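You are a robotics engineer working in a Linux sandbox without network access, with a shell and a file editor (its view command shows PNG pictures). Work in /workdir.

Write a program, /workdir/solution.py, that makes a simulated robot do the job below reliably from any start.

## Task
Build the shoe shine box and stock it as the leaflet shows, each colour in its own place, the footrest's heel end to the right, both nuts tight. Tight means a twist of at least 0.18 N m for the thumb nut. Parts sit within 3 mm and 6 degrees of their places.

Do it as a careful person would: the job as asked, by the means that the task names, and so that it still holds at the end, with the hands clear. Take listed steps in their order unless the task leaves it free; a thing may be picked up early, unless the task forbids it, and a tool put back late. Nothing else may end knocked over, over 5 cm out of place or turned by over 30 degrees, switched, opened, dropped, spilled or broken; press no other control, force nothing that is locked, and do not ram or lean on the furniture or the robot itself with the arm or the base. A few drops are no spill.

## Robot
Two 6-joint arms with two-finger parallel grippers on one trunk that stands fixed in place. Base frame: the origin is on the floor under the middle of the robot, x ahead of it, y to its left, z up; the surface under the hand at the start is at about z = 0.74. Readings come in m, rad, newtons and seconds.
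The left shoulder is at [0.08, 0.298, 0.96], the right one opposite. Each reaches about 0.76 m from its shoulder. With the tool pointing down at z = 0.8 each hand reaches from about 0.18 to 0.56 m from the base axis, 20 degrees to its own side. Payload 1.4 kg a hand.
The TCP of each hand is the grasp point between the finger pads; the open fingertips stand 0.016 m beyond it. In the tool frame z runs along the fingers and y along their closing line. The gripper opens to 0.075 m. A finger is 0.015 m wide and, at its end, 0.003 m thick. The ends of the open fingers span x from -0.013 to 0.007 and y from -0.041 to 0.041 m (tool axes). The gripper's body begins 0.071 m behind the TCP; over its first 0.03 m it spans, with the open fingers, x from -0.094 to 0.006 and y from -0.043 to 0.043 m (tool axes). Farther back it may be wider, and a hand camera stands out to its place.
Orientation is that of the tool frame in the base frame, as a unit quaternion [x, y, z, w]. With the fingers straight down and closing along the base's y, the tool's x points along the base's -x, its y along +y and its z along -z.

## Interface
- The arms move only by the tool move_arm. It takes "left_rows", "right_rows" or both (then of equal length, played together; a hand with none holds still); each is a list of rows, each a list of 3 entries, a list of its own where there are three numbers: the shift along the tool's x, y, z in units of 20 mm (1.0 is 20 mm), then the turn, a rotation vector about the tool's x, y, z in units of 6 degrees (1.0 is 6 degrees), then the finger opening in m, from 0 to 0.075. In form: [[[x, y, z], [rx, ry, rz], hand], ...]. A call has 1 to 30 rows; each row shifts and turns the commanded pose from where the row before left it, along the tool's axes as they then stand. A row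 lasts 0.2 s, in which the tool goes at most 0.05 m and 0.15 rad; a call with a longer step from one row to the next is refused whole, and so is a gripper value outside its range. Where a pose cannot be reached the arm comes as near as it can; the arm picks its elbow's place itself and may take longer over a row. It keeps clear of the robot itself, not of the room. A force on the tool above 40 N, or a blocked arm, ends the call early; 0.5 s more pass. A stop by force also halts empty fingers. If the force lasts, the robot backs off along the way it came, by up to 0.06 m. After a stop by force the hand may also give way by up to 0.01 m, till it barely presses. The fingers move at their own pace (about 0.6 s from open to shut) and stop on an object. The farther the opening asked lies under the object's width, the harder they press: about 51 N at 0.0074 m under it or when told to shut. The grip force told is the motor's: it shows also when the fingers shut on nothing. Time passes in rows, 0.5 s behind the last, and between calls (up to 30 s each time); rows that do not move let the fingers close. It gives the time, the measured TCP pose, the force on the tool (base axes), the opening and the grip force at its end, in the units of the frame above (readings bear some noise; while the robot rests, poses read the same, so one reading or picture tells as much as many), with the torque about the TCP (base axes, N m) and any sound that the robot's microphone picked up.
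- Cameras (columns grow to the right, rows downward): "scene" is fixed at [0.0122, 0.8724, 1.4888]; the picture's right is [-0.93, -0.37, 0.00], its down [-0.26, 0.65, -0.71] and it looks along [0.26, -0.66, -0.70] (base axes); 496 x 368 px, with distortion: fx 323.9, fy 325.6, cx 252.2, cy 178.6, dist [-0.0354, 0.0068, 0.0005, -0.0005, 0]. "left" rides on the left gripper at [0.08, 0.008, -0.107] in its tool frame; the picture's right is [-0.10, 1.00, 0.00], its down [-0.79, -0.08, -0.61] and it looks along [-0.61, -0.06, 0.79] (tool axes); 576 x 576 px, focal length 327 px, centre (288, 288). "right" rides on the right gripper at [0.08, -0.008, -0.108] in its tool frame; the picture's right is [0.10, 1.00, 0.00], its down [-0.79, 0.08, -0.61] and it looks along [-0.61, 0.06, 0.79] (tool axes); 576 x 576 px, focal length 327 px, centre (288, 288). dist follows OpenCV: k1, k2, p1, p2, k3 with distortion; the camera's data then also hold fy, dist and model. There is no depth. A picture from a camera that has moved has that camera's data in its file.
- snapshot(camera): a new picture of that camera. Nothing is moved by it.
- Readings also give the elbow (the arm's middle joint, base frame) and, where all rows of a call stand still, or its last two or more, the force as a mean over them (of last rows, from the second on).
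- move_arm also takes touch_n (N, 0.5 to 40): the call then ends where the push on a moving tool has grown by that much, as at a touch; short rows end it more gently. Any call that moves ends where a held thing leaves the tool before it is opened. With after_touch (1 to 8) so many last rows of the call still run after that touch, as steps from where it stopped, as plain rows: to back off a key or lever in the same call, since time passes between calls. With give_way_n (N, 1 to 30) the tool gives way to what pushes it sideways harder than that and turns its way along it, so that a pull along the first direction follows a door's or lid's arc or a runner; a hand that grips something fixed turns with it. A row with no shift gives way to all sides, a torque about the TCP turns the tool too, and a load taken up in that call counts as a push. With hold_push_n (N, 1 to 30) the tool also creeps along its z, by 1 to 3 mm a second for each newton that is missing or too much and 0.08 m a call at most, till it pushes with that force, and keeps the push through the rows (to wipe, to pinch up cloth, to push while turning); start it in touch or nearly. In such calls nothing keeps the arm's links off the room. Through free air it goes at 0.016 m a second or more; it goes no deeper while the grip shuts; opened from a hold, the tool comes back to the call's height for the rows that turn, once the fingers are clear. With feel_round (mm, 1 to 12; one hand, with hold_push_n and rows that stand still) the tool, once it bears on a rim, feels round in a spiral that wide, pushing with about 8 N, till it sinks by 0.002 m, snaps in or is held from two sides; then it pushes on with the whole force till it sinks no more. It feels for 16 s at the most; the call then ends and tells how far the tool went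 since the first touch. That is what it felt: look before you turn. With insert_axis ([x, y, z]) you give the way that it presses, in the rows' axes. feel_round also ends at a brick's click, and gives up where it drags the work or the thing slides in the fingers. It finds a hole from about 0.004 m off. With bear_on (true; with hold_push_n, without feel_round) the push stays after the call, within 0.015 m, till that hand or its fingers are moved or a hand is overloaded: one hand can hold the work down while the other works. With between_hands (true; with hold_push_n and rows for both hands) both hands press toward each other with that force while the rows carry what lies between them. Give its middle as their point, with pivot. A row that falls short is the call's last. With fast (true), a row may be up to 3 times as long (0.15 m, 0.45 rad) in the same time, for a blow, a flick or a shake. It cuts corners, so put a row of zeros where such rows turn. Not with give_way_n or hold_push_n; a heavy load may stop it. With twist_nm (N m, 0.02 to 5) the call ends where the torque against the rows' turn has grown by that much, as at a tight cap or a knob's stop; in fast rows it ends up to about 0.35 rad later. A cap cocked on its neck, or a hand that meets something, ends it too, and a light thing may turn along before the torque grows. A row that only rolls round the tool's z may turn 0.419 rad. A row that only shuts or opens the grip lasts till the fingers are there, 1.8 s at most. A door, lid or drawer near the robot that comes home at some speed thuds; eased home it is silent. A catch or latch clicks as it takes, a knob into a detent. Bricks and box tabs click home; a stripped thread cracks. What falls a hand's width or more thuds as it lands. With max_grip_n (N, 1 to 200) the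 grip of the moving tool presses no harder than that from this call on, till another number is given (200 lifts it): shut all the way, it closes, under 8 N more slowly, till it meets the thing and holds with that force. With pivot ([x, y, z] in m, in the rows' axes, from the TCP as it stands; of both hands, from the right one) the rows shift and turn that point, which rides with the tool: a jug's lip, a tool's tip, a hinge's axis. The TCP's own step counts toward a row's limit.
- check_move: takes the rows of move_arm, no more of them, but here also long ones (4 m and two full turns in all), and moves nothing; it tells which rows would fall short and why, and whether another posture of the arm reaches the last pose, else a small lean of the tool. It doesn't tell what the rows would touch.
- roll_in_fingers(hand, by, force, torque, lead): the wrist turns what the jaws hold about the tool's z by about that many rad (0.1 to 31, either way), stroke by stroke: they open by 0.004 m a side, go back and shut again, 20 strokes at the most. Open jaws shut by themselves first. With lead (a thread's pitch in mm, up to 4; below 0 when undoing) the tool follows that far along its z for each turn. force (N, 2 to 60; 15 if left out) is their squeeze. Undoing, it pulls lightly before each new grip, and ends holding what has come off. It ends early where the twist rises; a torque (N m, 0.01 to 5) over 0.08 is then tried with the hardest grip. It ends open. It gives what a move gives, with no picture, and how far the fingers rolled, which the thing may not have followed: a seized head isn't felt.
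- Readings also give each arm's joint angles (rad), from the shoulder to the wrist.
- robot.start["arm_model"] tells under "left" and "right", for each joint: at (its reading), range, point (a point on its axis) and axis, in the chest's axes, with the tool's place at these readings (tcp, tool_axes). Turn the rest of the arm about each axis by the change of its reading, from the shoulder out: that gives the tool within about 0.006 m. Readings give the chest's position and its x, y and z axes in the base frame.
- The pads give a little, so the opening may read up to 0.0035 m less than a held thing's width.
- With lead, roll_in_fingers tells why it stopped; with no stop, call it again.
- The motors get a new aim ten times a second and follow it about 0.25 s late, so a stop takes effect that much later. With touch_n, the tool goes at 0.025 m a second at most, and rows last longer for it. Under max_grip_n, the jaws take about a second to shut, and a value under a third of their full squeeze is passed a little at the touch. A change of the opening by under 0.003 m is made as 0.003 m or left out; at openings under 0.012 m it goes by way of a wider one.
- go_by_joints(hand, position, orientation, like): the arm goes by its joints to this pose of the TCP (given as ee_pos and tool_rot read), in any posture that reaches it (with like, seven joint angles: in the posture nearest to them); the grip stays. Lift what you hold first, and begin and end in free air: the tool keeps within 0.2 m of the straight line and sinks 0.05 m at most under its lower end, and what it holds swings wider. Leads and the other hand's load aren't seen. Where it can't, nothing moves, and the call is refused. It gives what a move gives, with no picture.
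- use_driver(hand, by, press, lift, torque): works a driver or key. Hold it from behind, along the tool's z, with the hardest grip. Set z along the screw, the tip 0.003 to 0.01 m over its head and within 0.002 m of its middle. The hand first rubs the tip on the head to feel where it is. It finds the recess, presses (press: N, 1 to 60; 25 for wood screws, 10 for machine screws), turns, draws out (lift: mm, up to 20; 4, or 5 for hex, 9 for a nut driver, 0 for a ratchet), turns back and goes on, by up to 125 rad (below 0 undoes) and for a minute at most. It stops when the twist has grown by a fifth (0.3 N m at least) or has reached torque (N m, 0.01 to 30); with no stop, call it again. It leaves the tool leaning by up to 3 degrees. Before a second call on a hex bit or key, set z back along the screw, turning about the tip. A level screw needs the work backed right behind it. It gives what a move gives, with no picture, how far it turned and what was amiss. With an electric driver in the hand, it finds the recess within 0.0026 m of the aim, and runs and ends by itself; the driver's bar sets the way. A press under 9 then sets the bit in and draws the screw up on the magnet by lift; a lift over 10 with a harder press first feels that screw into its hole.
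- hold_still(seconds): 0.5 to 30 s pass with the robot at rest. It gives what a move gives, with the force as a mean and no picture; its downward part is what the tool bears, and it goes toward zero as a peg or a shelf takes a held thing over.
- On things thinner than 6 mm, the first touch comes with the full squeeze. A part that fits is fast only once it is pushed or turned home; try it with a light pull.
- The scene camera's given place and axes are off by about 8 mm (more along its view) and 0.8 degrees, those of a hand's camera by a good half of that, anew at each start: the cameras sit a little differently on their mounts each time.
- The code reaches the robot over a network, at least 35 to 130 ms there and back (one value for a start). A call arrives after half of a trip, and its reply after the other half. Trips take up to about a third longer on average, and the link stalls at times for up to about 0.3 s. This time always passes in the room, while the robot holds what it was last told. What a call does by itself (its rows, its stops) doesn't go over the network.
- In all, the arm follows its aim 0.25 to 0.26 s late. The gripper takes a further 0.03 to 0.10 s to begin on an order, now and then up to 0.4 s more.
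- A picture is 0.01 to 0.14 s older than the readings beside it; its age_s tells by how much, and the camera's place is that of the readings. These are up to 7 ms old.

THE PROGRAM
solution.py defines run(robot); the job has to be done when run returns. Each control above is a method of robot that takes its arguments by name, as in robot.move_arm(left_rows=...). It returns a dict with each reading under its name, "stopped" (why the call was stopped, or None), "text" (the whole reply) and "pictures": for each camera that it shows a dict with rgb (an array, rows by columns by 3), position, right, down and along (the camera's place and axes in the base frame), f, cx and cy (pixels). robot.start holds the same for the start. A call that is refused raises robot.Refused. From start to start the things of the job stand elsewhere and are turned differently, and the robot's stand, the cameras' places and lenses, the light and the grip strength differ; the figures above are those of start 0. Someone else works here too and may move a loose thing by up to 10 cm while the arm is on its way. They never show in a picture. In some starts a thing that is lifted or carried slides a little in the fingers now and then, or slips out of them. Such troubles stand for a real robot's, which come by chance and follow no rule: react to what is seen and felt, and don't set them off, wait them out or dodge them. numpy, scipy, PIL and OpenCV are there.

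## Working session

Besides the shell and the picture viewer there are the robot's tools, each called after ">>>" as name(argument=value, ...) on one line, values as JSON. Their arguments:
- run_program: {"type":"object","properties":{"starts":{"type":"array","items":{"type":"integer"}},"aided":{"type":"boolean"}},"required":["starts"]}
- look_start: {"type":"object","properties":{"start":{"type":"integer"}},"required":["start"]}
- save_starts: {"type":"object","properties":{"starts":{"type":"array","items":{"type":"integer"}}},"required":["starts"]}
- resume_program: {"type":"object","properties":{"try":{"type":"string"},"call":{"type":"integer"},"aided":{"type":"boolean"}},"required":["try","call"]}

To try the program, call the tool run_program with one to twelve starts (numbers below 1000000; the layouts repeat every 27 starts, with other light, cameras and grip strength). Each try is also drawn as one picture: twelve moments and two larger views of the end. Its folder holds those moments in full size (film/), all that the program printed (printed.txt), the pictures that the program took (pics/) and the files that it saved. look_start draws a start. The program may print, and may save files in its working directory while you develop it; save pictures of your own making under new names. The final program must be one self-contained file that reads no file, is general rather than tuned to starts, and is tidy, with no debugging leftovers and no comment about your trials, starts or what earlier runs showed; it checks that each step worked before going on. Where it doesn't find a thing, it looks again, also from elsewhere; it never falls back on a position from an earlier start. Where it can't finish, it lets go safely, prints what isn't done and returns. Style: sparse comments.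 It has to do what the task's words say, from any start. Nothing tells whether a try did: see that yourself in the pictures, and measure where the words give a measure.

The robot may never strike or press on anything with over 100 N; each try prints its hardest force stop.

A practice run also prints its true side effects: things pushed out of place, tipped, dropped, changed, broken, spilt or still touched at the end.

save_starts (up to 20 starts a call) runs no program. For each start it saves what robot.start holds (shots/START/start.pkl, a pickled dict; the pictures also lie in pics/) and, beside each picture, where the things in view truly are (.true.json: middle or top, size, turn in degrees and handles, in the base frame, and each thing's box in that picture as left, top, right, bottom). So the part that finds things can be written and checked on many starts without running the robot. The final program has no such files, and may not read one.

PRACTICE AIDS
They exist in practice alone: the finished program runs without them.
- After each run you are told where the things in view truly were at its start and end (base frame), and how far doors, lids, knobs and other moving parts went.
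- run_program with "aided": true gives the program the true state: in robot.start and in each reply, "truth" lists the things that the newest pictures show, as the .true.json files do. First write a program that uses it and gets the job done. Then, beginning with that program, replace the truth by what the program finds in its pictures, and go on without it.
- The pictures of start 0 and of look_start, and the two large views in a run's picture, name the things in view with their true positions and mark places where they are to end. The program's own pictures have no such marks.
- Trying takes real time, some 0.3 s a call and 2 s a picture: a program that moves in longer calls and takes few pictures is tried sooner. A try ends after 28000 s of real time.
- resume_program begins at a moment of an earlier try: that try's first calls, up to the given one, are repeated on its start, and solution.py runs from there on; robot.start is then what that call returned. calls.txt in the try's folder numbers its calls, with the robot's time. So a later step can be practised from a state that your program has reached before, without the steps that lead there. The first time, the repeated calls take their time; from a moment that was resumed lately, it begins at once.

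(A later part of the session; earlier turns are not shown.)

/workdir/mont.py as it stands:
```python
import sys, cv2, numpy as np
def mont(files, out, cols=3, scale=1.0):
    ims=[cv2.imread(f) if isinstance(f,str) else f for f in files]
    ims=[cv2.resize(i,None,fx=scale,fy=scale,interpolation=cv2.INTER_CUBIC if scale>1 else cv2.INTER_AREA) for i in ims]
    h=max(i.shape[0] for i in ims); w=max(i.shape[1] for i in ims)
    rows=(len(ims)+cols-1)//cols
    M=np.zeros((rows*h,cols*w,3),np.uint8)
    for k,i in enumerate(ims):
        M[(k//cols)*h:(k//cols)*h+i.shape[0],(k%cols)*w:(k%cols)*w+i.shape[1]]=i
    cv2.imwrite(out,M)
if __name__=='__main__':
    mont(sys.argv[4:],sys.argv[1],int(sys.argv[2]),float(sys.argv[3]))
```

```bash
cd /workdir; cat src/h_job.py
```

```text
# ---------------------------------------------------------------- handling

def patch(pose, x0, x1, y0, y1, step=0.05):
    return apply(pose, np.array([(x, y, 0.03) for x in np.arange(x0, x1 + 0.001, step) for y in np.arange(y0, y1 + 0.001, step)]))


class Handler(Planner):
    def go(self, arm, path, pace, retreat=False, **options):
        way = between(np.vstack([arm.angles, path]))
        stopped = arm.glide(path, pace, **options)
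        if stopped == SHORT and retreat:
            arm.glide(way[max(np.abs(way - arm.angles).max(1).argmin() - 2, 0)::-1], pace, learn=False)
        if stopped:
            raise Trouble(f'the {arm.name} arm was stopped: {stopped}')

    def travel(self, arm, angles, opening=None, wary=()):
        """Go by a free way, with the fingers at the narrower of their old and new openings."""
        change = 0 if opening is None else opening - arm.opening
        if change < 0:
            arm.grip(opening)
        self.go(arm, self.route(arm, angles, wary), 0.034, retreat=True)
        if change > 0:
            arm.grip(opening)

    def slide(self, arm, *poses, pace=0.02, **options):
        self.go(arm, arm.line(*poses), pace, **options)

    def rise(self, arm, height):
        self.slide(arm, arm.tool_at(self.lifted(arm, arm.angles, height)), pace=0.025)

    def park(self, arm):
        home = arm.solve(tool_down(0.25, 0.44 * arm.side, 1.02, 20 * arm.side, 8))[0]
        if np.abs(home - arm.angles).max() > 0.1:
            self.travel(arm, home)

    def overlook(self, arm, points, views, count, near=0.33):
        self.park(self.other(arm))
        for _ in range(count):
            self.travel(arm, self.lookout(arm, points, views, near), None if arm.held else OPEN)
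            views.append(self.picture(arm))
            for thing in [self.box] + self.trays if self.surveyed else ():
                self.track(views[-1], thing)

    def survey(self):
        views = []
        for arm in self.arms:
            arm.anchor()
            self.belief.reset(arm.hand.span, spread(0.2, 0.2, 0.05, 0.05))
        for _ in range(3):
            for arm in self.arms:
                own = [v for v in views if v.arm is arm]
                self.overlook(arm, patch(flat(0, 0.1 * arm.side, TABLE), 0.3, 0.65, -0.3, 0.3), own, 4, 0.5)
                arm.white = table_colour(own)
                views += own[-4:]
            if self.find_box(views):
                self.revisit(views, [self.box])
                if self.find_trays(views):
                    break
        else:
            raise Trouble('the box and the trays were not found')
        for arm, tray in zip(self.arms[::-1], self.trays[::-1]):
            self.overlook(arm, patch(tray.pose, -0.2, 0.3, -0.15, 0.15), views, 4)
        self.calibrate(views)
        for _ in range(3):
            self.find_parts(views)
            for arm in self.arms if any(p.local is None for p in self.parts) else ():
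                self.overlook(arm, patch(self.aisle, -0.15, 0.35, *sorted((0, 0.6 * arm.side))), views, 3)
        self.surveyed = True
        return views

    def find_parts(self, views):
        missing = [p for p in self.parts if p.local is None]
        for part in missing * 2:
            if part.local is None:
                self.find(part, views, (self.aisle, -0.19, 0.42, -0.65, 0.65))
        for kind in {'brush', 'jar'} & {p.kind for p in missing}:
            self.tell_colours(kind, views)

    def lose(self, part):
        part.last, part.seat = apply(part.pose, part.shape.middle), None
        if part.holder:
            part.holder.held = None
        part.parent = part.local = None

    def review(self, views, around, *but):
        """Find anew the loose parts around a point that no longer fit the pictures."""
        near = [p for p in self.known(*but) if p in self.parts and p.seat is None and not p.holder and norm((p.pose[:3, 3] - around)[:2]) < 0.18]
        for part in sorted(near, key=lambda p: -p.shape.reach):
            pose, base = part.pose, part.parent
            if not self.recheck(part, views) and not self.find_near(part, views, apply(pose, part.shape.middle), 0.07):
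                self.put(part, pose, part.doubt(2, 1, 1, 2), base)

    def seek(self, part):
        """Look for a part around where it last was, farther and farther out."""
        around, views = self.aisle[:3, 3] if part.last is None else part.last, []
        arms = sorted(self.arms, key=lambda arm: norm(around - arm.foot[:3, 3]))
        for reach, count in ((0.05, 1), (0.09, 2), (0.2, 2), (0.3, 2)):
            for arm in arms[:count]:
                self.overlook(arm, patch(flat(*around[:2], TABLE), *(-1.6 * reach, 1.6 * reach) * 2, 0.4 * reach), views, 4 - count // 2, 0.24)
            found = self.find_near(part, views, around, reach)
            save(f'seek{CALLS[0]}', (self, views, part))
            self.review(views, around, part)
            if found:
                part.stayed = norm(apply(part.pose, part.shape.middle) - around) < 0.006
                return
        raise Lost(f'the {part.name} was not found')

    def seek_box(self):
        views = []
        for arm in self.arms * 2:
            self.overlook(arm, patch(self.box.pose, -0.2, 0.2, -0.15, 0.15), views, 2, 0.4)
            if self.track(views[-1], self.box, 0.65, spread(4, 0, 0, 2)) or (self.find_box(views) and self.track(views[-1], self.box)):
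                return
        raise Lost('the box was not found')

    def approach(self, arm, part, tool, opening):
        """Go above the tool's pose and look at the part from there; tells how far above."""
        self.park(self.other(arm))
        top = apply(part.pose, part.shape.skin)[:, 2].max()
        hover = max(0.04, top - tool[2, 3] + 0.035)
        zone = make_zone(round(100 + part.shape.reach / MM), round((top - TABLE) / MM - 10)), flat(*part.pose[:2, 3], TABLE)
        self.travel(arm, self.lifted(arm, arm.solve(tool)[0], hover), opening, [zone])
        view = self.picture(arm)
        for thing in self.trays + [self.box] * (part is not self.box):
            self.track(view, thing)
        stayed, part.stayed = part.stayed, False
        if not self.track(view, part, 0.5, part.doubt(6, 1, 1 if part.upright else 4, 5) + part.lengthwise(part.pose)) and not stayed:
            self.seek_box() if part is self.box else self.lose(part)
            raise Trouble(f'the {part.name} is not where it was')
        return hover

    def push(self, part, arm, tools, poses, bearing=0.0):
        hover = self.approach(arm, part, tools[0], 0)
        moved = flat(*part.pose[:2, 3], 0, offset(part.pose, poses[0])[5]) @ flat(*-poses[0, :2, 3], 0)
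        self.slide(arm, raised(moved @ tools[0], 0.6 * hover), moved @ tools[0])
        log('at push', offset(arm.pose, moved @ tools[0]) * 1e3, part.pose[:3, 3] * 1e3, yaw_of(part.pose) / DEG)
        self.slide(arm, *moved @ tools[1:], moved @ tools[-2], pace=0.008, learn=False, bearing=bearing)
        log('push end', offset(arm.pose, moved @ tools[-2]) * 1e3, arm.force)
        self.put(part, moved @ poses[-1], part.doubt(5, 0.5, 0.5, 6))
        self.rise(arm, hover)
        self.see_landed(self.picture(arm), part, moved @ poses)
        log('pushed', part.local is not None and offset(part.pose, moved @ poses[-1]) * 1e3)

    def grasp(self, arm, part, grasp, width, skew=(0, 0)):
        opening = opening_for(width, PICK_GAP, skew)
        hover = self.approach(arm, part, skewed(part.pose @ grasp, *skew), opening)
        tool = skewed(part.pose @ grasp, *skew)
        if arm.solve(tool)[1] < 0.005:
            raise Trouble(f'the {part.name} is too far off for this grasp')
        shallow = apply(tool, TIP * EZ)[2] - self.ground(tool[:2, 3]) < 0.002 and part.kind != 'nut'
        self.slide(arm, raised(tool, 0.6 * hover), raised(tool, -0.002 * shallow))
        miss = offset(arm.pose, tool)
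        log('at grasp', part.name, miss * 1e3)
        if 0.003 < norm(miss[:3]) < 0.008 or (part.kind == 'nut' and norm(miss[:3]) > 0.002):
            self.slide(arm, raised(tool, 0.006), tool, pace=0.008)
            log('again', offset(arm.pose, tool) * 1e3)
        if norm(offset(arm.pose, tool)[:3]) < 0.008:
            arm.grip(0, max_grip_n=part.squeeze)
        log('gripped', arm.gap * 1e3, arm.squeeze, offset(arm.pose, tool) * 1e3)
        if arm.opening or not -min(0.005, width / 2) < arm.gap - width < 0.005:
            arm.anchor()
            arm.grip(opening)
            self.rise(arm, hover)
            part.misses.append(tool[:3, 3])
            self.seek_box() if part is self.box else self.lose(part)
            raise Trouble(f'the {part.name} was missed')

    def move_box(self):
        """Slide the box to where both arms reach it."""
        goal, (grasps, widths, _) = self.box_berth(), self.box.usual
        d = offset(goal, self.box.pose)
        log('box off', d * 1e3)
        if norm(d[:3]) < 0.012 and abs(d[5]) < 4 * DEG:
            self.berth = self.box.pose
            return True
        path = self.box_path(goal, self.floor_plan(self.box, *self.cargo, front=BRINK))
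        arm, k, count = self.box_grip(path)
        log('path', len(path), arm.name, k // 14, k % 14, count)
        self.grasp(arm, self.box, grasps[k], widths[k])
        if norm(offset(path[0], self.box.pose)[:3]) < 0.015:
            hold = inv(self.box.pose) @ arm.pose
            stopped = arm.glide(arm.solve(path[1:count] @ hold)[0], 0.016, learn=False)
            aim = end = path[count - 1] @ hold
            for _ in range(3):
                d = offset(end, arm.pose) * (1, 1, 0, 0, 0, 1)
                log('dragged', offset(end, arm.pose) * 1e3, arm.force)
                if stopped or norm(d[:3]) > 0.04 or (norm(d[:3]) < 0.004 and abs(d[5]) < 1.5 * DEG):
                    break
                aim = nudged(aim, d)
                stopped = arm.glide(arm.line(aim), 0.016, learn=False)
            arm.anchor()
            pose = arm.pose @ inv(hold)
            self.put(self.box, flat(*pose[:2, 3], TABLE, yaw_of(pose)), spread(6, 0, 0, 3))
        arm.grip(widths[k] + PICK_GAP)
        self.rise(arm, 0.07)
        if not self.track(self.picture(arm), self.box, slack=spread(15, 0, 0, 8)):
            self.seek_box()

    def take_hold(self, arm, part, grasp, scale):
        slip = offset(inv(arm.pose) @ part.pose @ grasp, np.eye(4)) * (1, 0, 1, 0, 1, 0)
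        self.put(part, arm.pose @ nudged(np.eye(4), slip) @ inv(grasp), np.zeros((6, 6)), arm)
        arm.held, part.seat, part.holds, part.unsure = part, None, [part.local], False
        self.loosen_in_hand(part, scale)

    def pick(self, part, leg):
        self.grasp(leg.arm, part, leg.grasp, leg.width, leg.skew)
        self.take_hold(leg.arm, part, leg.grasp, 2 if any(leg.skew) or not part.upright else 1)
        self.rise(leg.arm, 0.04)
        self.follow(self.picture(leg.arm), part)
        log('in hand', offset(part.local @ leg.grasp, np.eye(4)) * 1e3)

    def loosen_in_hand(self, part, scale):
        M = moved_to(part.local[:3, 3], PAD * EZ)
        self.belief.widen(part.span, M @ np.diag([1.2 * MM, 0.3 * MM, 1.2 * MM, 0.4 * DEG, 1.5 * DEG, 0.5 * DEG]) ** 2 @ M.T * scale ** 2)

    def follow(self, view, part):
        """Fit a held part, which may have slid or swung in the fingers; tells whether it fits, or None if it is hidden."""
        arm = part.holder
        if arm.gap < 0.002:
            raise Trouble(f'the {part.name} slipped out')
        tool, own, holds = arm.pose, view.arm is arm, part.holds + [part.local]
        pads, across = apply(tool, PAD * EZ), tool[:3, 1]

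        def handicap(pose):
            slips = [offset(pose @ inv(hold) @ frame(PAD * EZ), tool @ frame(PAD * EZ)) for hold in holds]
            return min(15 * max(norm(d[:3]) - 0.009, 0) + max(norm(d[3:]) - 0.1, 0.25 * norm(d[3:])) for d in slips)

        down, leans = across * across[2] - EZ, (0, -4, 4, -8, 8) if part.kind == 'dauber' else (0,)
        starts = [frame(pads + down * sink, turn((across * swing + cross(across, down) * lean) * DEG)) @ frame(-pads) @ part.pose
                  for sink in (0, 0.007, 0.014) for swing in (-18, -9, 0, 9, 18) for lean in leans[:1 if sink else 5]]
        starts += [tool @ hold for hold in part.holds]
        M = moved_to(part.pose[:3, 3], pads) @ np.kron(np.eye(2), tool[:3, :3])
        S = M @ np.diag([3.5 * MM, 0.4 * MM, 3.5 * MM, 1 * DEG, 4 * DEG, 1 * DEG]) ** 2 @ M.T
        # A hand's own camera sees a divider edge on.
        S += 2 * part.lengthwise(part.pose) * (part.kind in DIVIDERS)
        moved = not (own and part.kind in DIVIDERS) and self.refit(view, part, starts, S, handicap)
        fits = self.track(view, part, 0.4)
        part.holds, part.unsure = holds if moved else part.holds, own and (part.unsure or moved or fits is False)
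        return fits

    def observe(self, arm, mates=(), strained=False, across=False):
        """Look at the held part and the box; tells whether the box is where it was."""
        view, part = self.picture(arm, strained), arm.held
        seen = self.track(view, self.box, 0.45, spread(2, 0, 0, 1))
        for thing in self.trays + list(mates):
            self.track(view, thing)
        fits = self.follow(view, part)
        if seen is not False and (across or part.unsure) and not self.look_across(part, mates) and fits is False:
            part.local = part.holds[0]
            raise Trouble(f'the {part.name} has shifted in the fingers')
        return seen

    def side_view(self, arm, part, face):
        self.travel(arm, self.lookout(arm, apply(part.pose, part.shape.skin[:30]), [], 0.16, face), OPEN)
        return self.picture(arm)

    def look_across(self, part, mates):
        """Let the other hand's camera tell what the holder's hardly can: how far off the part is, and how it is tilted."""
        arm, fits = self.other(part.holder), None
        with suppress(Trouble):
            view = self.side_view(arm, part, part.holder.pose[:3, 1])
            if (seen := self.track(view, self.box, 0.7)) is False:
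                self.belief.shake(arm, 20)
                seen = self.track(view, self.box, 0.5)
            if seen is not False:
                for thing in self.trays + list(mates):
                    self.track(view, thing)
                fits = self.follow(view, part)
        self.park(arm)
        return fits

    def see_landed(self, view, part, landings):
        """See whether the part stayed where it was let go, or sank to one of the landings."""
        before = part.pose
        if self.track(view, self.box, 0.45, spread(2, 0, 0, 1)) is False and part.parent is self.box:
            return self.seek_box()
        for tray in self.trays:
            self.track(view, tray)
        self.refit(view, part, part.pose @ inv(before) @ landings, part.doubt(1, 1, 1, 1))
        if self.track(view, part, 0.5, part.doubt(3, 3, 2, 3)) is False:
            self.lose(part)

    def release(self, part, base, landings):
        arm, drop = part.holder, landings[0][2, 3] - part.pose[2, 3]
        down = abs(drop) < 0.0045
        self.put(part, raised(part.pose, drop * down), part.doubt(1.5, 0.6 if down else 1.5, 1.5, 1.5), base)
        if down and part.kind in LOOSE and base is self.box:
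            self.put(part, flat(*part.pose[:3, 3], yaw_of(part.pose)), spread(1.3, 0.1, 0.1, 1), base)
        arm.held, bodies, width = None, self.obstacles(arm, part), arm.gap
        gaps = [g for g in (0.02, 0.014, 0.01) if self.clearance(arm, arm.angles[None], bodies, min(width + g, OPEN))[0] > 0.0012]
        arm.grip(width + (gaps + [FREE_GAP])[0])
        self.rise(arm, max(0.035, apply(part.pose, part.shape.skin)[:, 2].max() - arm.pose[2, 3] + 0.03))
        self.see_landed(self.picture(arm), part, landings)
        if part.kind in DIVIDERS and part.parent is self.box:
            self.loosen(part, spread(0.3, 1, 0.5, 0))
            self.see_landed(self.side_view(arm, part, part.pose[:3, 1]), part, landings)

    def put_down(self, part, spot):
        arm = part.holder
        self.travel(arm, self.lifted(arm, arm.solve(raised(spot, 0.005) @ inv(part.local))[0], 0.028))
        try:
            self.observe(arm)
        except Trouble:
            if arm.gap < 0.002:
                raise
        self.slide(arm, raised(spot, 0.008) @ inv(part.local), raised(spot, -0.003) @ inv(part.local), pace=0.008)
        arm.anchor()
        self.release(part, None, [spot])

    def hand_over(self, part, leg):
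        giver, (_, taker, grasp, width) = leg.arm, leg.taker[:4]
        self.travel(giver, giver.solve(leg.spot @ leg.grasp)[0])
        self.follow(self.picture(giver), part)
        self.travel(taker, taker.solve(part.pose @ grasp @ frame(-0.04 * EZ))[0], width + PICK_GAP)
        if self.track(self.picture(taker), part, 0.45, part.doubt(3, 3, 2, 2)) is False or giver.gap < 0.002:
            raise Trouble(f'the {part.name} is not where it should be held')
        self.slide(taker, part.pose @ grasp @ frame(-0.025 * EZ), part.pose @ grasp, pace=0.012)
        log('taking', offset(taker.pose, part.pose @ grasp) * 1e3)
        taker.grip(0, max_grip_n=part.squeeze)
        log('taken', taker.gap * 1e3, giver.gap * 1e3)
        if not -min(0.005, width / 2) < taker.gap - width < 0.005:
            taker.grip(width + PICK_GAP)
            self.slide(taker, taker.pose @ frame(-0.04 * EZ))
            raise Trouble(f'the {part.name} was missed')
        self.take_hold(taker, part, grasp, 2.5)
        giver.held = None
        giver.grip(giver.gap + 0.008)
        self.slide(giver, giver.pose @ frame(-0.04 * EZ), pace=0.012)
        self.park(giver)
        self.follow(self.picture(taker), part)

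    def regain(self):
        """After trouble: stop pushing, see what is still held and get clear."""
        for arm in self.arms:
            arm.anchor()
            if arm.held and arm.gap < 0.002:
                self.lose(arm.held)
            if not arm.held and not arm.opening:
                arm.grip(arm.gap + PICK_GAP)
            if self.clearance(arm, arm.angles[None], self.obstacles(arm))[0] < 0.012:
                arm.glide(arm.line(arm.tool_at(self.lifted(arm, arm.angles, 0.045))), 0.015)
```

```bash
cd /workdir; cat src/i_job.py src/z_run.py
```

```text
# ---------------------------------------------------------------- the job

# The leaflet's steps as (part, x, y, z, yaw, height of the rim that it passes), in the box's frame; in mm and degrees.
STEPS = ([('long divider', 0, 30, 10.3, 0, 40)] + [('short divider', x, 30, 10.3, 90, 40) for x in (44.5, -44.5)]
         + [(f'{colour} brush', x, -0.25, 9, 0, 40) for colour, x in (('black', -89.05), ('brown', 0), ('natural', 89.05))]
         + [(name, x, 60.25, 9, 0, 40) for name, x in (('blue carton', -89.05), ('flask', 0), ('green carton', 89.05))]
         + [(f'{colour} jar', x, -63.1, 22, 0, 40) for colour, x in (('black', -75.1), ('brown', -25), ('oxblood', 25), ('neutral', 75.1))]
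         + [('black dauber', -119.15, -63.1, 12, 0, 40), ('natural dauber', 119.15, -63.1, 12, 0, 40)]
         + [('upright', x, 0, 11, 0, 40) for x in (153.2, -153.2)] + [('footrest', 0, 0, 122, 0, 148.8)]
         + [('nut', x, 0, 141, 0, 148.8) for x in (-153.3, 153.3)])
STOCKED = 15
BOARD, PITCH, NUT_GAP, BEAR, PLAY = 0.134, 0.001, 0.038, 0.007, 0.0027


def landings(part, depth):
    """How a part may come to rest over its seat: in it, or if it is a divider, with either end left on the rim."""
    lean = depth / 2 / part.shape.hi[0]
    return np.array([np.eye(4)] + [frame(depth / 2 * EZ, turn(EY * lean * k)) for k in (1, -1) if part.kind in DIVIDERS])


class Job(Handler):
    def error(self, part, goal):
        """Where the part is, as a nudge from its goal; both are in the box's frame."""
        pose = inv(self.box.pose) @ part.pose
        d = offset(pose, goal)
        if part.folds == ROUND:
            d[3:] = cross(EZ, pose[:3, 2]) if pose[2, 2] > 0 else EX
        return d

    def sits(self, part, seat, play=PLAY):
        """Whether the part is in its seat; one with room to spare is judged where it shows above the rim."""
        across, tilt, height = (play, 4, 0.045) if part.kind in LOOSE else (0.005, 5, 0)
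        up = 0.01 if part.kind == 'nut' else 0.0026 if part.kind in DIVIDERS else 0.005
        errors = [np.abs(moved_to(height * EZ, 0) @ self.error(part, goal)) for goal in seat @ part.twins[:2]]
        return any(norm(d[:2]) < across and d[2] < up and d[3:].max() < tilt * DEG for d in errors)

    def wriggle(self, arm, tool, inset):
        """Bear on the rim, now more and now less, and sweep from side to side, working outward from inset before the pose."""
        press, out = arm.rates(tool[:3, 3]) @ droop(arm.angles), unit((tool[:3, 3] - arm.foot[:3, 3]) * (1, 1, 0))
        press /= -press[2]
        start = shifted(nudged(tool, BEAR * press), -inset * out)
        d = offset(raised(tool, -BEAR), start)
        n = 8 * int(2 + norm(d[:3]) / 0.0014)
        poses = [shifted(nudged(start, d * k / n + 0.0025 * math.sin(0.625 * math.pi * k) * press),
                         0.006 * math.sin(0.25 * math.pi * k) * cross(EZ, out)) for k in range(n + 1)]
        self.go(arm, np.clip(arm.solve(np.array(poses))[0], *arm.limits()), None, learn=False)

    def mates(self, part, goal):
        """The fitted parts on which this one is to sit; they have some play."""
        kinds = {'footrest': ['upright'], 'nut': ['footrest', 'upright']}.get(part.kind, [])
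        mates = [p for kind in kinds for p in self.parts if p.kind == kind and p.seat is not None and p.seat[0, 3] * goal[0, 3] >= 0]
        for mate in mates:
            self.put(mate, self.box.pose @ mate.seat, spread(0.2, 0.3, 0.55, 0.6) if mate.kind == 'upright' else spread(1.3, 0.3, 0.2, 0.5), self.box)
        return mates

    def alight(self, part, goal, height, tolerance, beyond):
        """Inch the wrist till the part is in line, then lower it past the height by the shoulder alone."""
        arm, scale = part.holder, np.array([1, 1, 0 if part.folds == ROUND else 0.7 * part.shape.hi[:2].max()])
        lift, low, before = 0.005, 0.0015, np.zeros(3)
        for left in range(10, -1, -1):
            d, J = self.error(part, goal), np.kron(np.eye(2), self.box.pose[:3, :3].T) @ arm.rates(part.pose[:3, 3])
            above, fall = d[2] - height, J[:, 1] / J[2, 1]
            miss, A = (d - fall * above)[[0, 1, 5]] * scale, (J - np.outer(fall, J[2]))[[0, 1, 5], 3:] * scale[:, None]
            step = -np.linalg.solve(A.T @ A + 1e-4 * np.eye(3), A.T @ miss)
            step *= np.abs(step) * np.linalg.norm(A, axis=0) > tolerance * (1.5 - 0.07 * left)
            log('  inch', miss * 1e3, above * 1e3, step * 1e3)
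            stuck = norm(before) > 0.0015 and norm(miss - before) < 0.3 * norm(before)
            low, before = min(above + 0.002, 0.006) if stuck else low, np.zeros(3)
            if left and (norm(miss) > (0.005 if left == 10 else 0.009) or not low < above < low + 0.0085):
                lift = np.clip(lift + 0.5 * (low + 0.0035 - above), 0.003, 0.014)
                self.slide(arm, self.holding(part, goal, height + lift), learn=False)
            elif left and step.any():
                before = miss
                self.go(arm, [arm.angles + np.r_[0, 0, 0, np.clip(step, -0.015, 0.015)]], 0.02, learn=False)
            else:
                break
        for gain in (1, 2):
            self.go(arm, [arm.angles - np.eye(6)[1] * gain * max(above + beyond, 0) / J[2, 1]], 0.004, learn=False)
            above = self.error(part, goal)[2] - height
            log('  sunk', above * 1e3)
            if above < (-0.003 if height and part.kind in LOOSE else 0.003):
                break

    def holding(self, part, goal, height):
        """The tool's pose that has the held part at this height above its goal."""
        return self.box.pose @ raised(goal, height) @ inv(part.local)

    def bottom(self, part, goal, depth, mates):
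        """Lower the part to the bottom if it has passed the rim, and see where it is."""
        arm = part.holder
        if part.kind in LOOSE and self.error(part, goal)[2] < depth - 0.003:
            self.slide(arm, self.holding(part, goal, 0.005), pace=0.008, learn=False)
            self.observe(arm)
            if self.error(part, goal)[2] < 0.01:
                self.alight(part, goal, 0, 0.0007, 0.003)
        for sink in (0.004, 0.025):
            d = self.error(part, goal)
            if 0.002 + 0.1 * sink < d[2] < depth - 0.003 and norm(d[:2]) < 0.01:
                self.slide(arm, self.holding(part, goal, -sink), pace=0.008, learn=False)
                log('down', self.error(part, goal) * 1e3, arm.force)
        arm.anchor()
        self.loosen(self.box, spread(0.4, 0, 0, 0.15))
        self.loosen_in_hand(part, 1 if part.kind in DIVIDERS else 0.4)
        self.observe(arm, mates, strained=True)
        log('seen', self.error(part, goal) * 1e3)

    def put_in(self, part, seat, depth):
        """Lower the held part by depth into its seat in the box, and let go."""
        arm, loose, goal = part.holder, part.kind in LOOSE, seat
        part.tries += 1

        def error():
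            return self.error(part, goal)

        def on_rim():
            return depth - 0.004 < error()[2] < depth + 0.005

        def tool(height):
            return self.holding(part, goal, height)

        def hover():
            return self.lifted(arm, arm.solve(tool(depth + 0.005))[0], 0.024)

        self.travel(arm, hover())
        for attempt in range(5):
            mates = self.mates(part, seat)
            if self.observe(arm, mates) is False:
                self.seek_box()
                raise Trouble('the box had moved')
            if arm.solve(np.array([tool(0), tool(depth)]))[1].min() < 0.01:
                raise Trouble(f'the {part.name} cannot be put in as it is held')
            self.slide(arm, tool(depth + 0.005))
            self.observe(arm, mates, across=attempt or part.kind in DIVIDERS)
            if part.kind == 'nut':
                goal = frame(apply(mates[-1].local, STUD) - depth * EZ, seat[:3, :3])
            log('low', error() * 1e3, *[apply(m.local, STUD) * 1e3 for m in mates if m.kind == 'upright'])
            self.alight(part, goal, depth, 0.0012 if loose else 0.00035, BEAR)
            log('tried', error() * 1e3, arm.force)
            for inset in () if loose else (0, 0.004):
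                if on_rim() or (not inset and part.kind in DIVIDERS + ('footrest',)):
                    self.wriggle(arm, tool(depth), inset)
                    log('wriggled', error() * 1e3, arm.force)
            for play in (0.0012, 0.0015, PLAY):
                self.bottom(part, goal, depth, mates)
                if not loose or error()[2] > 0.004 or norm(error()[:2]) < play:
                    break
            if error()[2] < (0.004 if loose else max(0.004, 0.4 * depth)) and norm(error()[:2]) < 0.004:
                return self.release(part, self.box, self.box.pose @ goal @ landings(part, depth))
            if part.kind == 'nut' and abs(error()[2] - depth) < 0.004:
                self.touch(part, mates[-1], STUD)
                log('touched', error() * 1e3)
            self.slide(arm, raised(arm.pose, max(0.008, depth + 0.005 - error()[2])), arm.tool_at(hover()), pace=0.012, learn=False)
        raise Trouble(f'the {part.name} does not go in')

    def take(self, part, end, stops, direct):
        """Plan the next leg, with smaller margins if need be, and have the part in hand for it; None if it had to be pushed first."""
        for self.daring in (False, True):
            push = self.plan_push(part)
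            leg = push or self.plan(part, end, stops, direct)
            self.daring = False
            if push:
                log('PUSH', push[3:], part.name, push[0].name, push[1][0, :3, 3] * 1e3, push[0].solve(push[1][0])[0] / DEG, offset(push[2][-1], push[2][0]) * 1e3)
                return self.push(part, *push)
            if leg.arm:
                log('PLAN', part.name, leg.merit, leg.arm.name, leg.grasp[:3, 3] * 1e3, leg.width * 1e3, math.acos(-leg.grasp[2, 2]) / DEG, leg.skew, leg.spot is not None and leg.spot[:3, 3] * 1e3, leg.taker is not None)
                if not part.holder:
                    self.pick(part, leg)
                return leg
            log('PLAN none')
        if not part.holder:
            self.lose(part)
        raise Trouble(f'the {part.name} cannot be reached')

    def set_aside(self, part):
        """Bring the part one leg nearer to a roomy spot; tells whether it is there."""
        if part.local is None:
            self.seek(part)
        spots = self.roomy_spots(part)
        leg = self.take(part, spots[0], spots, False)
        if not leg:
            return False
        if leg.taker:
            return self.hand_over(part, leg)
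        self.put_down(part, leg.spot @ leg.twin)
        return part.local is not None

    def advance(self, part, seat, depth, troubles):
        """Bring the part one leg nearer to its seat; tells whether it is there."""
        if part.local is None:
            self.seek(part)
        if not part.holder:
            if self.sits(part, seat, min(0.0014 + 0.0002 * (part.tries + troubles), PLAY)):
                self.put(part, part.pose, part.doubt(0.7, 0.7, 0.7, 0.7), self.box)
                part.seat = seat
                return True
            if norm(offset(self.box.pose, self.berth) * (1, 1, 0, 0, 0, 0.2)) > 0.03:
                return self.persist('moving the box', lambda _: self.move_box())
            if blocker := self.blocker(part, self.box.pose @ seat):
                return self.persist(f'setting the {blocker.name} aside', lambda _: self.set_aside(blocker))
        x, stops = seat[0, 3], []
        if part.kind == 'upright' and x > 0 and part.parent is not self.box:
            stops = [flat(-x, 0, seat[2, 3])]
        if part.kind == 'nut' and part.pose[2, 3] < TABLE + 0.1:
            stops = [flat(u, 0, BOARD + 0.0078) for u in (0, -0.05)]
        leg = self.take(part, self.box.pose @ seat, [self.box.pose @ stop for stop in stops], troubles % 3 < 2 or not part.holder)
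        if not leg:
            return False
        if leg.taker:
            self.hand_over(part, leg)
        elif leg.spot is None:
            self.put_in(part, seat @ leg.twin, depth)
            log('RESULT', part.name, part.local is not None and self.error(part, seat @ leg.twin) * 1e3)
        elif part.kind == 'upright' and leg.spot[2, 3] > TRAY + 0.003:
            self.put_in(part, stops[0] @ leg.twin, depth)
        else:
            self.put_down(part, leg.spot @ leg.twin)

    def persist(self, what, action, most=24):
        """Repeat an action till it tells that it is done, getting over troubles on the way."""
        troubles = 0
        for _ in range(most):
            try:
                if action(troubles):
                    return
            except (Trouble, ValueError, self.robot.Refused):
                log('TROUBLE', what, excuse())
                troubles += 1
                self.regain()
        raise Lost(f'{what} failed again and again')

    def open_steps(self, count=len(STEPS)):
        steps = [(name, flat(x * MM, y * MM, z * MM, yaw * DEG), (rim - z) * MM) for name, x, y, z, yaw, rim in STEPS[:count]]
        return [step for step in steps if not any(np.array_equal(p.seat, step[1]) and (p.kind != 'nut' or p.tight) for p in self.parts)]

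    def install(self, name, seat, depth):
        end = apply(self.box.pose, seat[:3, 3])
        part = min((p for p in self.parts if p.name == name and p.seat is None), key=lambda p: 9 if p.local is None else norm(p.pose[:3, 3] - end))
        self.persist(f'fitting the {name}', lambda troubles: self.advance(part, seat, depth, troubles) and (name != 'nut' or self.tighten(part)))
        save(f's{CALLS[0]}', self)

    def stroke(self, nut):
        """The arm that turns the nut farthest in one go, and the poses of its tool on the way."""
        best, middle = (0, None, None), np.r_[nut.pose[:2, 3], TABLE + BOARD + 0.012]
        bodies = self.solids(nut)
        for arm, tilt in itertools.product(self.arms, range(0, 22, 3)):
            tools = np.array([tool_down(*middle, -yaw, tilt) for yaw in range(0, 720, 10)]) @ frame(-PAD * EZ)
            angles, room = arm.solve(tools)
            fine = (np.minimum(room, arm.solve(raised(tools, 0.009))[1]) > 0.025) & (np.diff(angles[:, 5], prepend=-9) > 0)
            fine &= self.clearance(arm, angles, bodies, 0.026) > 0.0005
            free = self.clearance(arm, angles, bodies, NUT_GAP) > 0.001
            for k in np.flatnonzero(fine[:36] & free[:36]):
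                n = np.cumprod(fine[k:k + 19]).sum()
                best = max(best, (n + 3 * free[k + n - 1] + room[k:k + n].min() - 0.3 * tilt, arm, tools[k:k + n]), key=lambda b: b[0])
        if best[0] < 5:
            raise Trouble('the nut cannot be reached')
        return best[1:]

    def nut_height(self, arm, nut):
        """Look at the nut on its stud; tells how far it is above the footrest."""
        view, mates = self.picture(arm), self.mates(nut, nut.seat)
        if self.track(view, self.box, 0.45, spread(2, 0, 0, 1)) is False:
            self.seek_box()
            raise Trouble('the box had moved')
        self.track(view, mates[0])
        hole = mates[0].pose @ flat(nut.seat[0, 3], 0, 0.012)
        self.put(nut, raised(hole, 0.003), spread(0.7, 4, 0.6, 0), self.box)
        if self.track(view, nut, 0.45) is False:
            self.lose(nut)
            raise Trouble('the nut is not on its stud')
        log('nut at', offset(nut.pose, hole) * 1e3)
        return nut.pose[2, 3] - hole[2, 3]

    def snug(self, arm, nut):
        """Turn on in small steps with a firm grip; tells whether the nut got tight."""
        arm.grip(0, max_grip_n=200)
        axis, start, lead, twists = frame(nut.pose[:3, 3]), arm.pose, arm.q + arm.trim(arm.q) - arm.angles, [0]
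        for k in range(1, 14):
            angles, room = arm.solve(axis @ flat(0, 0, 0, -0.045 * k) @ inv(axis) @ start)
            if room < 0.01 or arm.send([angles + lead] * 3):
                break
            twists.append(arm.twist)
            log('snug', offset(arm.pose, start) * 1e3, (arm.aim - arm.q) * 1e3, arm.twist * 1e3, arm.force)
            if twists[-1] > 0.37 and sum(twists[-2:]) > 0.68:
                return True
        return False

    def tighten(self, nut):
        arm, tools = self.stroke(nut)
        log('stroke', arm.name, len(tools), math.acos(-tools[0][2, 2]) / DEG)
        self.park(self.other(arm))
        before = nut.pose[:3, 3]
        self.travel(arm, self.lifted(arm, arm.solve(tools[0])[0], 0.035), NUT_GAP)
        height = self.nut_height(arm, nut)
        tools = frame((nut.pose[:3, 3] - before) * (1, 1, 0)) @ tools
        self.slide(arm, raised(tools[0], 0.018), tools[0], pace=0.012)
        for _ in range(500 // len(tools)):
            arm.grip(0, max_grip_n=20)
            if abs(arm.gap - 0.026) > 0.004:
                raise Trouble('the nut was missed')
            stopped = arm.glide(arm.line(*raised(tools[1:], -0.003)), 0.044, learn=False, twist_nm=0.15)
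            reached = min(range(len(tools)), key=lambda i: abs(offset(arm.pose, tools[i])[5]))
            height -= PITCH * reached / 36
            log('turned', reached, height * 1e3, arm.gap * 1e3, offset(arm.pose, tools[reached]) * 1e3, arm.twist * 1e3)
            if stopped and height > 0.003 and self.nut_height(arm, nut) > 0.004:
                # It binds above the footrest: ease it back rather than force the thread.
                arm.glide(arm.line(*tools[reached::-1]), 0.03, learn=False)
            elif stopped and self.snug(arm, nut):
                arm.anchor()
                arm.grip(NUT_GAP)
                self.rise(arm, 0.035)
                log('TIGHT')
                nut.tight = self.nut_height(arm, nut) < 0.004
                return nut.tight
            elif stopped:
                arm.anchor()
            arm.grip(NUT_GAP)
            reached = min(range(len(tools)), key=lambda i: abs(offset(arm.pose, tools[i])[5]))
            self.slide(arm, *raised(tools[reached:0:-1], 0.009), tools[0], pace=0.044)
        raise Trouble('the nut does not get tight')

    def inspect(self):
        """Look the stock over, and mark what no longer sits in its place."""
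        views, seated = [], [p for p in self.parts if p.seat is not None and p.kind in STOCK]
        for arm in self.arms:
            self.overlook(arm, patch(self.box.pose, *sorted((0.03 * arm.side, -0.14 * arm.side)), -0.08, 0.08, 0.04), views, 2, 0.22)
        if not self.track(views[-1], self.box, 0.45):
            return self.seek_box()
        self.revisit(views, [self.box])
        for part in seated:
            if not self.recheck(part, views):
                self.lose(part)
            elif not self.sits(part, part.seat):
                part.seat = None
        return True

    def complete(self, count):
        """Do what is open of the first steps; tells whether a look afterwards finds them all done."""
        while steps := self.open_steps(count):
            self.install(*steps[0])
        return self.inspect() and not self.open_steps(count)

    def work(self):
        self.persist('looking round', lambda _: self.survey())
        self.persist('moving the box', lambda _: self.move_box())
        save('box', self)
        self.persist('stocking the box', lambda _: self.complete(STOCKED), 5)
        self.persist('fitting the footrest', lambda _: self.complete(len(STEPS)), 5)

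    def let_go(self, arm):
        """Lower what the hand holds till it touches something, and open the fingers."""
        path, gap = arm.line(raised(arm.pose, TABLE - arm.pose[2, 3])), arm.gap
        free = np.cumprod(self.clearance(arm, path, self.obstacles(arm)) > 0).sum()
        arm.glide(path[:free + 1], 0.012)
        arm.grip(gap + PICK_GAP)
        self.lose(arm.held)
        arm.glide(arm.line(arm.tool_at(self.lifted(arm, arm.angles, 0.06))), 0.015)

    def wind_up(self):
        """Put down what is still held, and take both hands clear."""
        for part in [arm.held for arm in self.arms if arm.held]:
            with suppress(Lost):
                self.persist('putting down', lambda _: not part.holder or self.set_aside(part), 4)
        for arm in self.arms:
            if arm.held:
                self.let_go(arm)
            with suppress(Lost):
                self.persist('drawing back', lambda _: self.park(arm) or True, 4)


def run(robot):
    job = Job(robot)
    try:
        job.work()
    except Lost as reason:
        print(f'Stopped: {reason}.')
    job.wind_up()
    left = [name for name, _, _ in job.open_steps()]
    print('Not done: ' + ', '.join(left) + '.' if left else 'The box is built and stocked, and both nuts are tight.')
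```

```bash
cd /workdir; ls runs/040_start168 | head -40; grep -n -E "PLAN|PUSH|TROUBLE|at grasp|gripped|RESULT|in hand|said" runs/040_start168/log.txt | head -50 | cut -c1-220
```

```text
box.pk
calls.txt
film
film.png
log.txt
pics
printed.txt
s80.pk
seek116.pk
seek126.pk
seek136.pk
seek146.pk
seek156.pk
seek166.pk
seek176.pk
seek186.pk
seek196.pk
seek207.pk
seek217.pk
seek227.pk
seek237.pk
seek247.pk
seek257.pk
seek267.pk
seek277.pk
seek287.pk
seek297.pk
seek307.pk
seek317.pk
seek327.pk
solution.py
states.pk
278:[42] at grasp box [ 0.6 -0.8  0.2  0.7  2.7  2.4]
279:[43] gripped 8.8 56.7 [ 0.4 -0.2  0.1  3.5  2.8  0.7]
291:[51] PLAN long divider 2.1 left [ 0.  0. 22.] 5.0 0.0 (0, 0) False False
296:[55] at grasp long divider [-1.2 -0.4 -1.1 -0.6  6.5 -1.2]
297:[56] gripped 4.4 57.4 [-0.8 -0.4 -1.2 -1.8  4.5 -1. ]
300:[58] in hand [ -1.4   0.2  -2.3   7.  -27.1  -3. ]
340:[80] RESULT long divider [-0.7 -0.4 -0.   4.1  1.4  0.9]
342:[80] PLAN short divider 1.9 left [16.   0.  29.9] 5.0 7.0 (5, 0) [260.  80. 740.] False
348:[84] at grasp short divider [-1.8 -1.3  1.2 -2.4  5.5  6.5]
349:[85] gripped 4.2 56.8 [-2.   0.5  1.2  5.   7.  -3.3]
352:[87] in hand [-3.1  0.8  0.7 30.  -7.6  3.7]
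360:[94] PLAN short divider 2.0 right [-15.   0.  30.] 5.0 0.0 (0, 0) False False
367:[99] at grasp short divider [-1.3  0.1  2.8 -1.2 -4.   3.2]
370:[101] gripped 0.0 43.2 [-1.   1.7  2.7  4.5 -2.4  5.1]
372:[104] TROUBLE fitting the short divider the short divider was missed
413:[116] PLAN none
414:[116] PLAN none
415:[116] TROUBLE fitting the short divider the short divider cannot be reached
453:[126] PLAN none
454:[126] PLAN none
455:[126] TROUBLE fitting the short divider the short divider cannot be reached
495:[136] PLAN none
496:[136] PLAN none
497:[136] TROUBLE fitting the short divider the short divider cannot be reached
534:[146] PLAN none
535:[146] PLAN none
536:[146] TROUBLE fitting the short divider the short divider cannot be reached
576:[156] PLAN none
577:[156] PLAN none
578:[156] TROUBLE fitting the short divider the short divider cannot be reached
614:[166] PLAN none
615:[166] PLAN none
616:[166] TROUBLE fitting the short divider the short divider cannot be reached
655:[176] PLAN none
656:[176] PLAN none
657:[176] TROUBLE fitting the short divider the short divider cannot be reached
695:[186] PLAN none
696:[186] PLAN none
697:[186] TROUBLE fitting the short divider the short divider cannot be reached
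738:[196] PLAN none
739:[196] PLAN none
740:[196] TROUBLE fitting the short divider the short divider cannot be reached
780:[207] PLAN none
781:[207] PLAN none
782:[207] TROUBLE fitting the short divider the short divider cannot be reached
820:[217] PLAN none
821:[217] PLAN none
822:[217] TROUBLE fitting the short divider the short divider cannot be reached
859:[227] PLAN none
860:[227] PLAN none
```

```bash
cd /workdir; sed -n 340,378p runs/040_start168/log.txt | cut -c1-220; sed -n 80,106p runs/040_start168/calls.txt | cut -c1-200; ls runs/040_start168/pics | sed -n 25,60p | tr '\n' ' '; cat vp.py
```

```text
[80] RESULT long divider [-0.7 -0.4 -0.   4.1  1.4  0.9]
[80] saved s80 410s cpu 29s
[80] PLAN short divider 1.9 left [16.   0.  29.9] 5.0 7.0 (5, 0) [260.  80. 740.] False
[82] glide ["left", null, 0.542, [290.0, 367.4, 557.4, 795.9, -69.8, 75.0], [1397.9, 132.4, 467.7, -394.6, -722.4, 1556.7], [2.5, -5.3, -2.1, -0.6, -2.3, 1.7], [-0.3, 0.1, 0.7, -1.0, -0.1, 0.3], [5.6, 12.2, 7.8, 5.6, 7.6
[83] track left parts tray q 0.71 n 121 s 5 [-0.8 -0.3 -0.5 -0.8  1.4  0.7]
[83] track left box q 0.84 n 39 s 1 [ 0.2  0.1 -0.2 -0.1  0.5  0.2]
[83] track left short divider q 0.81 n 129 s 1 [-0.8  0.   0.1  3.1 10.7  2.4]
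[84] glide ["left", null, 0.716, [288.0, 474.6, 597.1, 658.2, -66.8, 63.0], [-1.2, 112.5, 36.2, -144.5, 2.9, -4.0], [0.4, 4.5, -3.4, -6.5, 1.6, 6.9], [0.0, -0.6, 0.5, -1.0, -0.4, 0.5], [5.8, 11.9, 7.6, 5.6, 7.7, 6.2], [0
[84] at grasp short divider [-1.8 -1.3  1.2 -2.4  5.5  6.5]
[85] gripped 4.2 56.8 [-2.   0.5  1.2  5.   7.  -3.3]
[86] glide ["left", "short divider", 0.334, [284.0, 362.6, 555.2, 812.4, -55.8, 72.0], [-0.4, -108.5, -44.8, 153.3, 0.0, -0.4], [3.2, 3.6, -5.5, 1.9, -2.4, -1.0], [0.0, -0.0, 0.1, -1.8, -0.4, 0.5], [5.8, 12.1, 7.4, 6.0, 
[87] track left short divider q 0.85 n 91 s 6 [  1.1   0.2   0.3 -29.1  -8.6   0.5]
[87] in hand [-3.1  0.8  0.7 30.  -7.6  3.7]
[88] glide ["left", "short divider", 0.4, [-997.8, 551.8, 298.4, 817.3, 106.3, 567.0], [-1282.0, 397.3, 83.6, -540.3, 161.6, 496.2], [-0.3, 2.8, 1.4, -5.4, 0.4, 0.3], [0.0, 0.4, -0.6, -1.6, -0.4, 0.5], [5.8, 11.9, 7.8, 6
[89] track left box q 0.93 n 214 s 2 [-0.1  0.5  0.1  0.6  0.3  0.8]
[89] track left short divider q 0.69 n 89 s 1 [ 0.   0.  -0.  -3.6 -1.1 -1. ]
[90] glide ["left", "short divider", 0.193, [-1001.4, 631.6, 328.3, 712.3, 111.6, 565.1], [-2.0, 90.4, 30.2, -117.3, 1.4, -2.9], [1.7, 10.4, 0.5, -12.3, -3.9, -2.5], [-0.0, 0.7, -0.4, -2.2, -0.3, 0.5], [5.8, 12.1, 7.8, 6
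[93] glide ["left", null, -0.402, [-997.8, 560.2, 288.5, 827.2, 111.3, 567.0], [1.4, -81.8, -33.3, 115.0, 0.0, 1.4], [-0.3, -11.1, 5.5, 2.5, 0.0, 0.4], [-0.0, 1.7, -0.4, -3.2, -0.3, 0.5], [5.8, 12.6, 7.9, 6.9, 7.8, 6.2],
[94] track left box q 0.95 n 192 s 0 [-0.2  0.   0.   0.1  0.3  0. ]
[94] track left short divider q 0.57 n 136 s 6 [  4.2  -0.3   0.1  -5.  -11.3  -4.1]
[94] PLAN short divider 2.0 right [-15.   0.  30.] 5.0 0.0 (0, 0) False False
[95] glide ["left", null, -0.117, [582.1, -75.3, 152.5, 1368.6, -5.4, 231.8], [1582.3, -641.5, -130.5, 542.2, -112.8, -334.9], [2.4, -3.1, 4.3, -1.6, 1.8, -1.0], [-0.0, 0.7, 0.3, -2.9, -0.3, 0.5], [5.8, 13.0, 7.5, 7.1, 7
[97] glide ["right", null, 0.395, [1127.7, 997.1, -561.9, 1165.8, -27.9, -464.0], [1683.4, 1054.7, -689.8, -238.2, -26.6, -231.4], [-3.6, 6.4, -4.5, 1.9, 6.3, -3.4], [-0.1, -0.2, 2.2, -1.5, -1.3, 1.5], [6.5, 10.4, 7.4, 6
[98] track right parts tray q 0.91 n 26 s 10 [ 0.4 -1.8 -2.3 -4.3  1.6 -2.4]
[98] track right box q 0.92 n 227 s 2 [-0.3  0.3 -0.1  0.9  0.3 -0.2]
[98] track right short divider q 0.54 n 149 s 7 [ 0.1  0.8  1.  20.5  5.7  0.3]
[99] glide ["right", null, 0.151, [1121.3, 1032.4, -468.0, 1031.1, -9.1, -469.0], [-10.1, 42.9, 90.0, -138.2, 19.5, -5.9], [-4.0, 7.6, -3.5, -3.7, 4.2, -0.7], [-0.5, 0.6, 1.6, -1.2, -0.6, 1.1], [6.2, 10.8, 7.7, 6.3, 8.4,
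[99] at grasp short divider [-1.3  0.1  2.8 -1.2 -4.   3.2]
[100] glide ["right", null, -0.219, [1120.7, 1033.2, -462.8, 1022.8, -5.3, -471.0], [-4.1, 9.1, 5.2, -14.2, 4.1, -0.7], [-3.4, 6.8, -8.7, 4.6, 0.4, 1.3], [-0.5, 1.5, 1.2, -1.7, -0.0, 1.1], [6.2, 11.2, 7.4, 6.5, 8.6, 8.2]
[100] again [-1.4  0.4  1.1  2.5 -1.7  4.8]
[101] gripped 0.0 43.2 [-1.   1.7  2.7  4.5 -2.4  5.1]
[104] glide ["right", null, 0.001, [1120.7, 994.6, -540.4, 1143.7, -3.3, -471.0], [0.0, -53.1, -62.5, 115.5, 0.0, 0.0], [-0.2, -14.8, 8.0, -1.9, 0.2, -0.4], [-0.5, 1.5, 1.2, -1.1, -0.0, 1.1], [6.2, 11.2, 7.4, 6.3, 8.6, 8
[104] TROUBLE fitting the short divider the short divider was missed
[107] glide ["right", null, 0.146, [-560.4, -45.3, 131.2, 1408.3, 6.5, -229.1], [-1685.2, -1047.5, 671.1, 259.9, 15.1, 233.5], [-3.8, 1.9, 0.3, -5.5, 5.8, -8.1], [-0.5, 0.6, 2.2, -1.4, -0.0, 1.1], [6.2, 11.7, 7.0, 6.2, 8
[108] glide ["left", null, -0.168, [-738.0, 52.0, 267.0, 1118.8, -137.8, 831.0], [-1321.8, 117.2, 111.8, -247.0, -129.3, 598.5], [-0.5, -10.4, -2.4, 1.2, 2.1, 0.7], [0.3, 0.4, 0.8, -3.1, -0.1, 0.4], [5.9, 13.2, 7.3, 7.0,
[110] track left box q 0.94 n 650 s 1 [ 0.5 -0.1  0.5 -0.3 -1.2  0.3]
[110] track left stock tray q 0.84 n 112 s 0 [ 0.1  0.1 -0.1  0.1  0.   0.2]
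[111] glide ["left", null, 0.257, [-901.0, 37.4, 265.0, 1120.4, 181.2, -843.1], [-165.6, -10.3, -2.5, 0.8, 316.7, -1678.7], [-2.7, 3.3, -1.1, 0.8, 1.1, -5.9], [0.2, -0.6, 0.5, -2.9, 0.2, 0.5], [5.9, 12.7, 7.1, 6.9, 7.5, 
[112] track left box q 0.94 n 682 s 1 [ 0.1  0.4 -0.3  0.4  0.8  1.3]
80 183.5 s snapshot
81 185.9 s move_arm
82 190.1 s move_arm
83 190.2 s snapshot
84 192.4 s move_arm
85 193.4 s move_arm
86 195.3 s move_arm
87 195.4 s snapshot
88 201.7 s move_arm
89 201.7 s snapshot
90 204.5 s move_arm
91 205.3 s go_by_joints
92 206.3 s move_arm
93 208.2 s move_arm
94 208.3 s snapshot
95 214.0 s move_arm
96 215.2 s move_arm
97 221.1 s move_arm
98 221.2 s snapshot
99 223.6 s move_arm
100 225.4 s move_arm
101 226.4 s move_arm
102 227.2 s go_by_joints
103 228.2 s move_arm
104 230.1 s move_arm
105 230.9 s go_by_joints
106 231.7 s go_by_joints
032_right.json 032_right.png 035_right.json 035_right.png 037_right.json 037_right.png 041_left.json 041_left.png 044_left.json 044_left.png 046_left.json 046_left.png 049_left.json 049_left.png 053_left.json 053_left.png 066_left.json 066_left.png 070_left.json 070_left.png 074_left.json 074_left.png 077_left.json 077_left.png 079_left.json 079_left.png 081_right.json 081_right.png 093_left.json 093_left.png 096_left.json 096_left.png 100_left.json 100_left.png 103_left.json 103_left.png import sys,glob,cv2,re,numpy as np
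from mont import mont
d=sorted(glob.glob('/workdir/runs/'+sys.argv[1]+'*'))[0];fs=sorted((f for f in glob.glob(d+'/pics/*.png') if 'scene' not in f),key=lambda f:int(f.split('/')[-1].split('_')[0]))
calls=[int(l.split()[0]) for l in open(d+'/calls.txt') if 'snapshot' in l]
fs=fs[len(fs)-len(calls):] if len(fs)>=len(calls) else fs; calls=calls[len(calls)-len(fs):]
ims=[]
for a in sys.argv[4:]:
    k=min((i for i,c in enumerate(calls) if c>=int(a)),default=len(calls)-1)
    im=np.ascontiguousarray(cv2.imread(fs[k])[:400][::-1,::-1]); cv2.putText(im,str(calls[k]),(5,390),0,0.8,(0,0,255),2); ims.append(im)
mont(ims,'/workdir/tmp/a.png',int(sys.argv[2]),float(sys.argv[3]))
```

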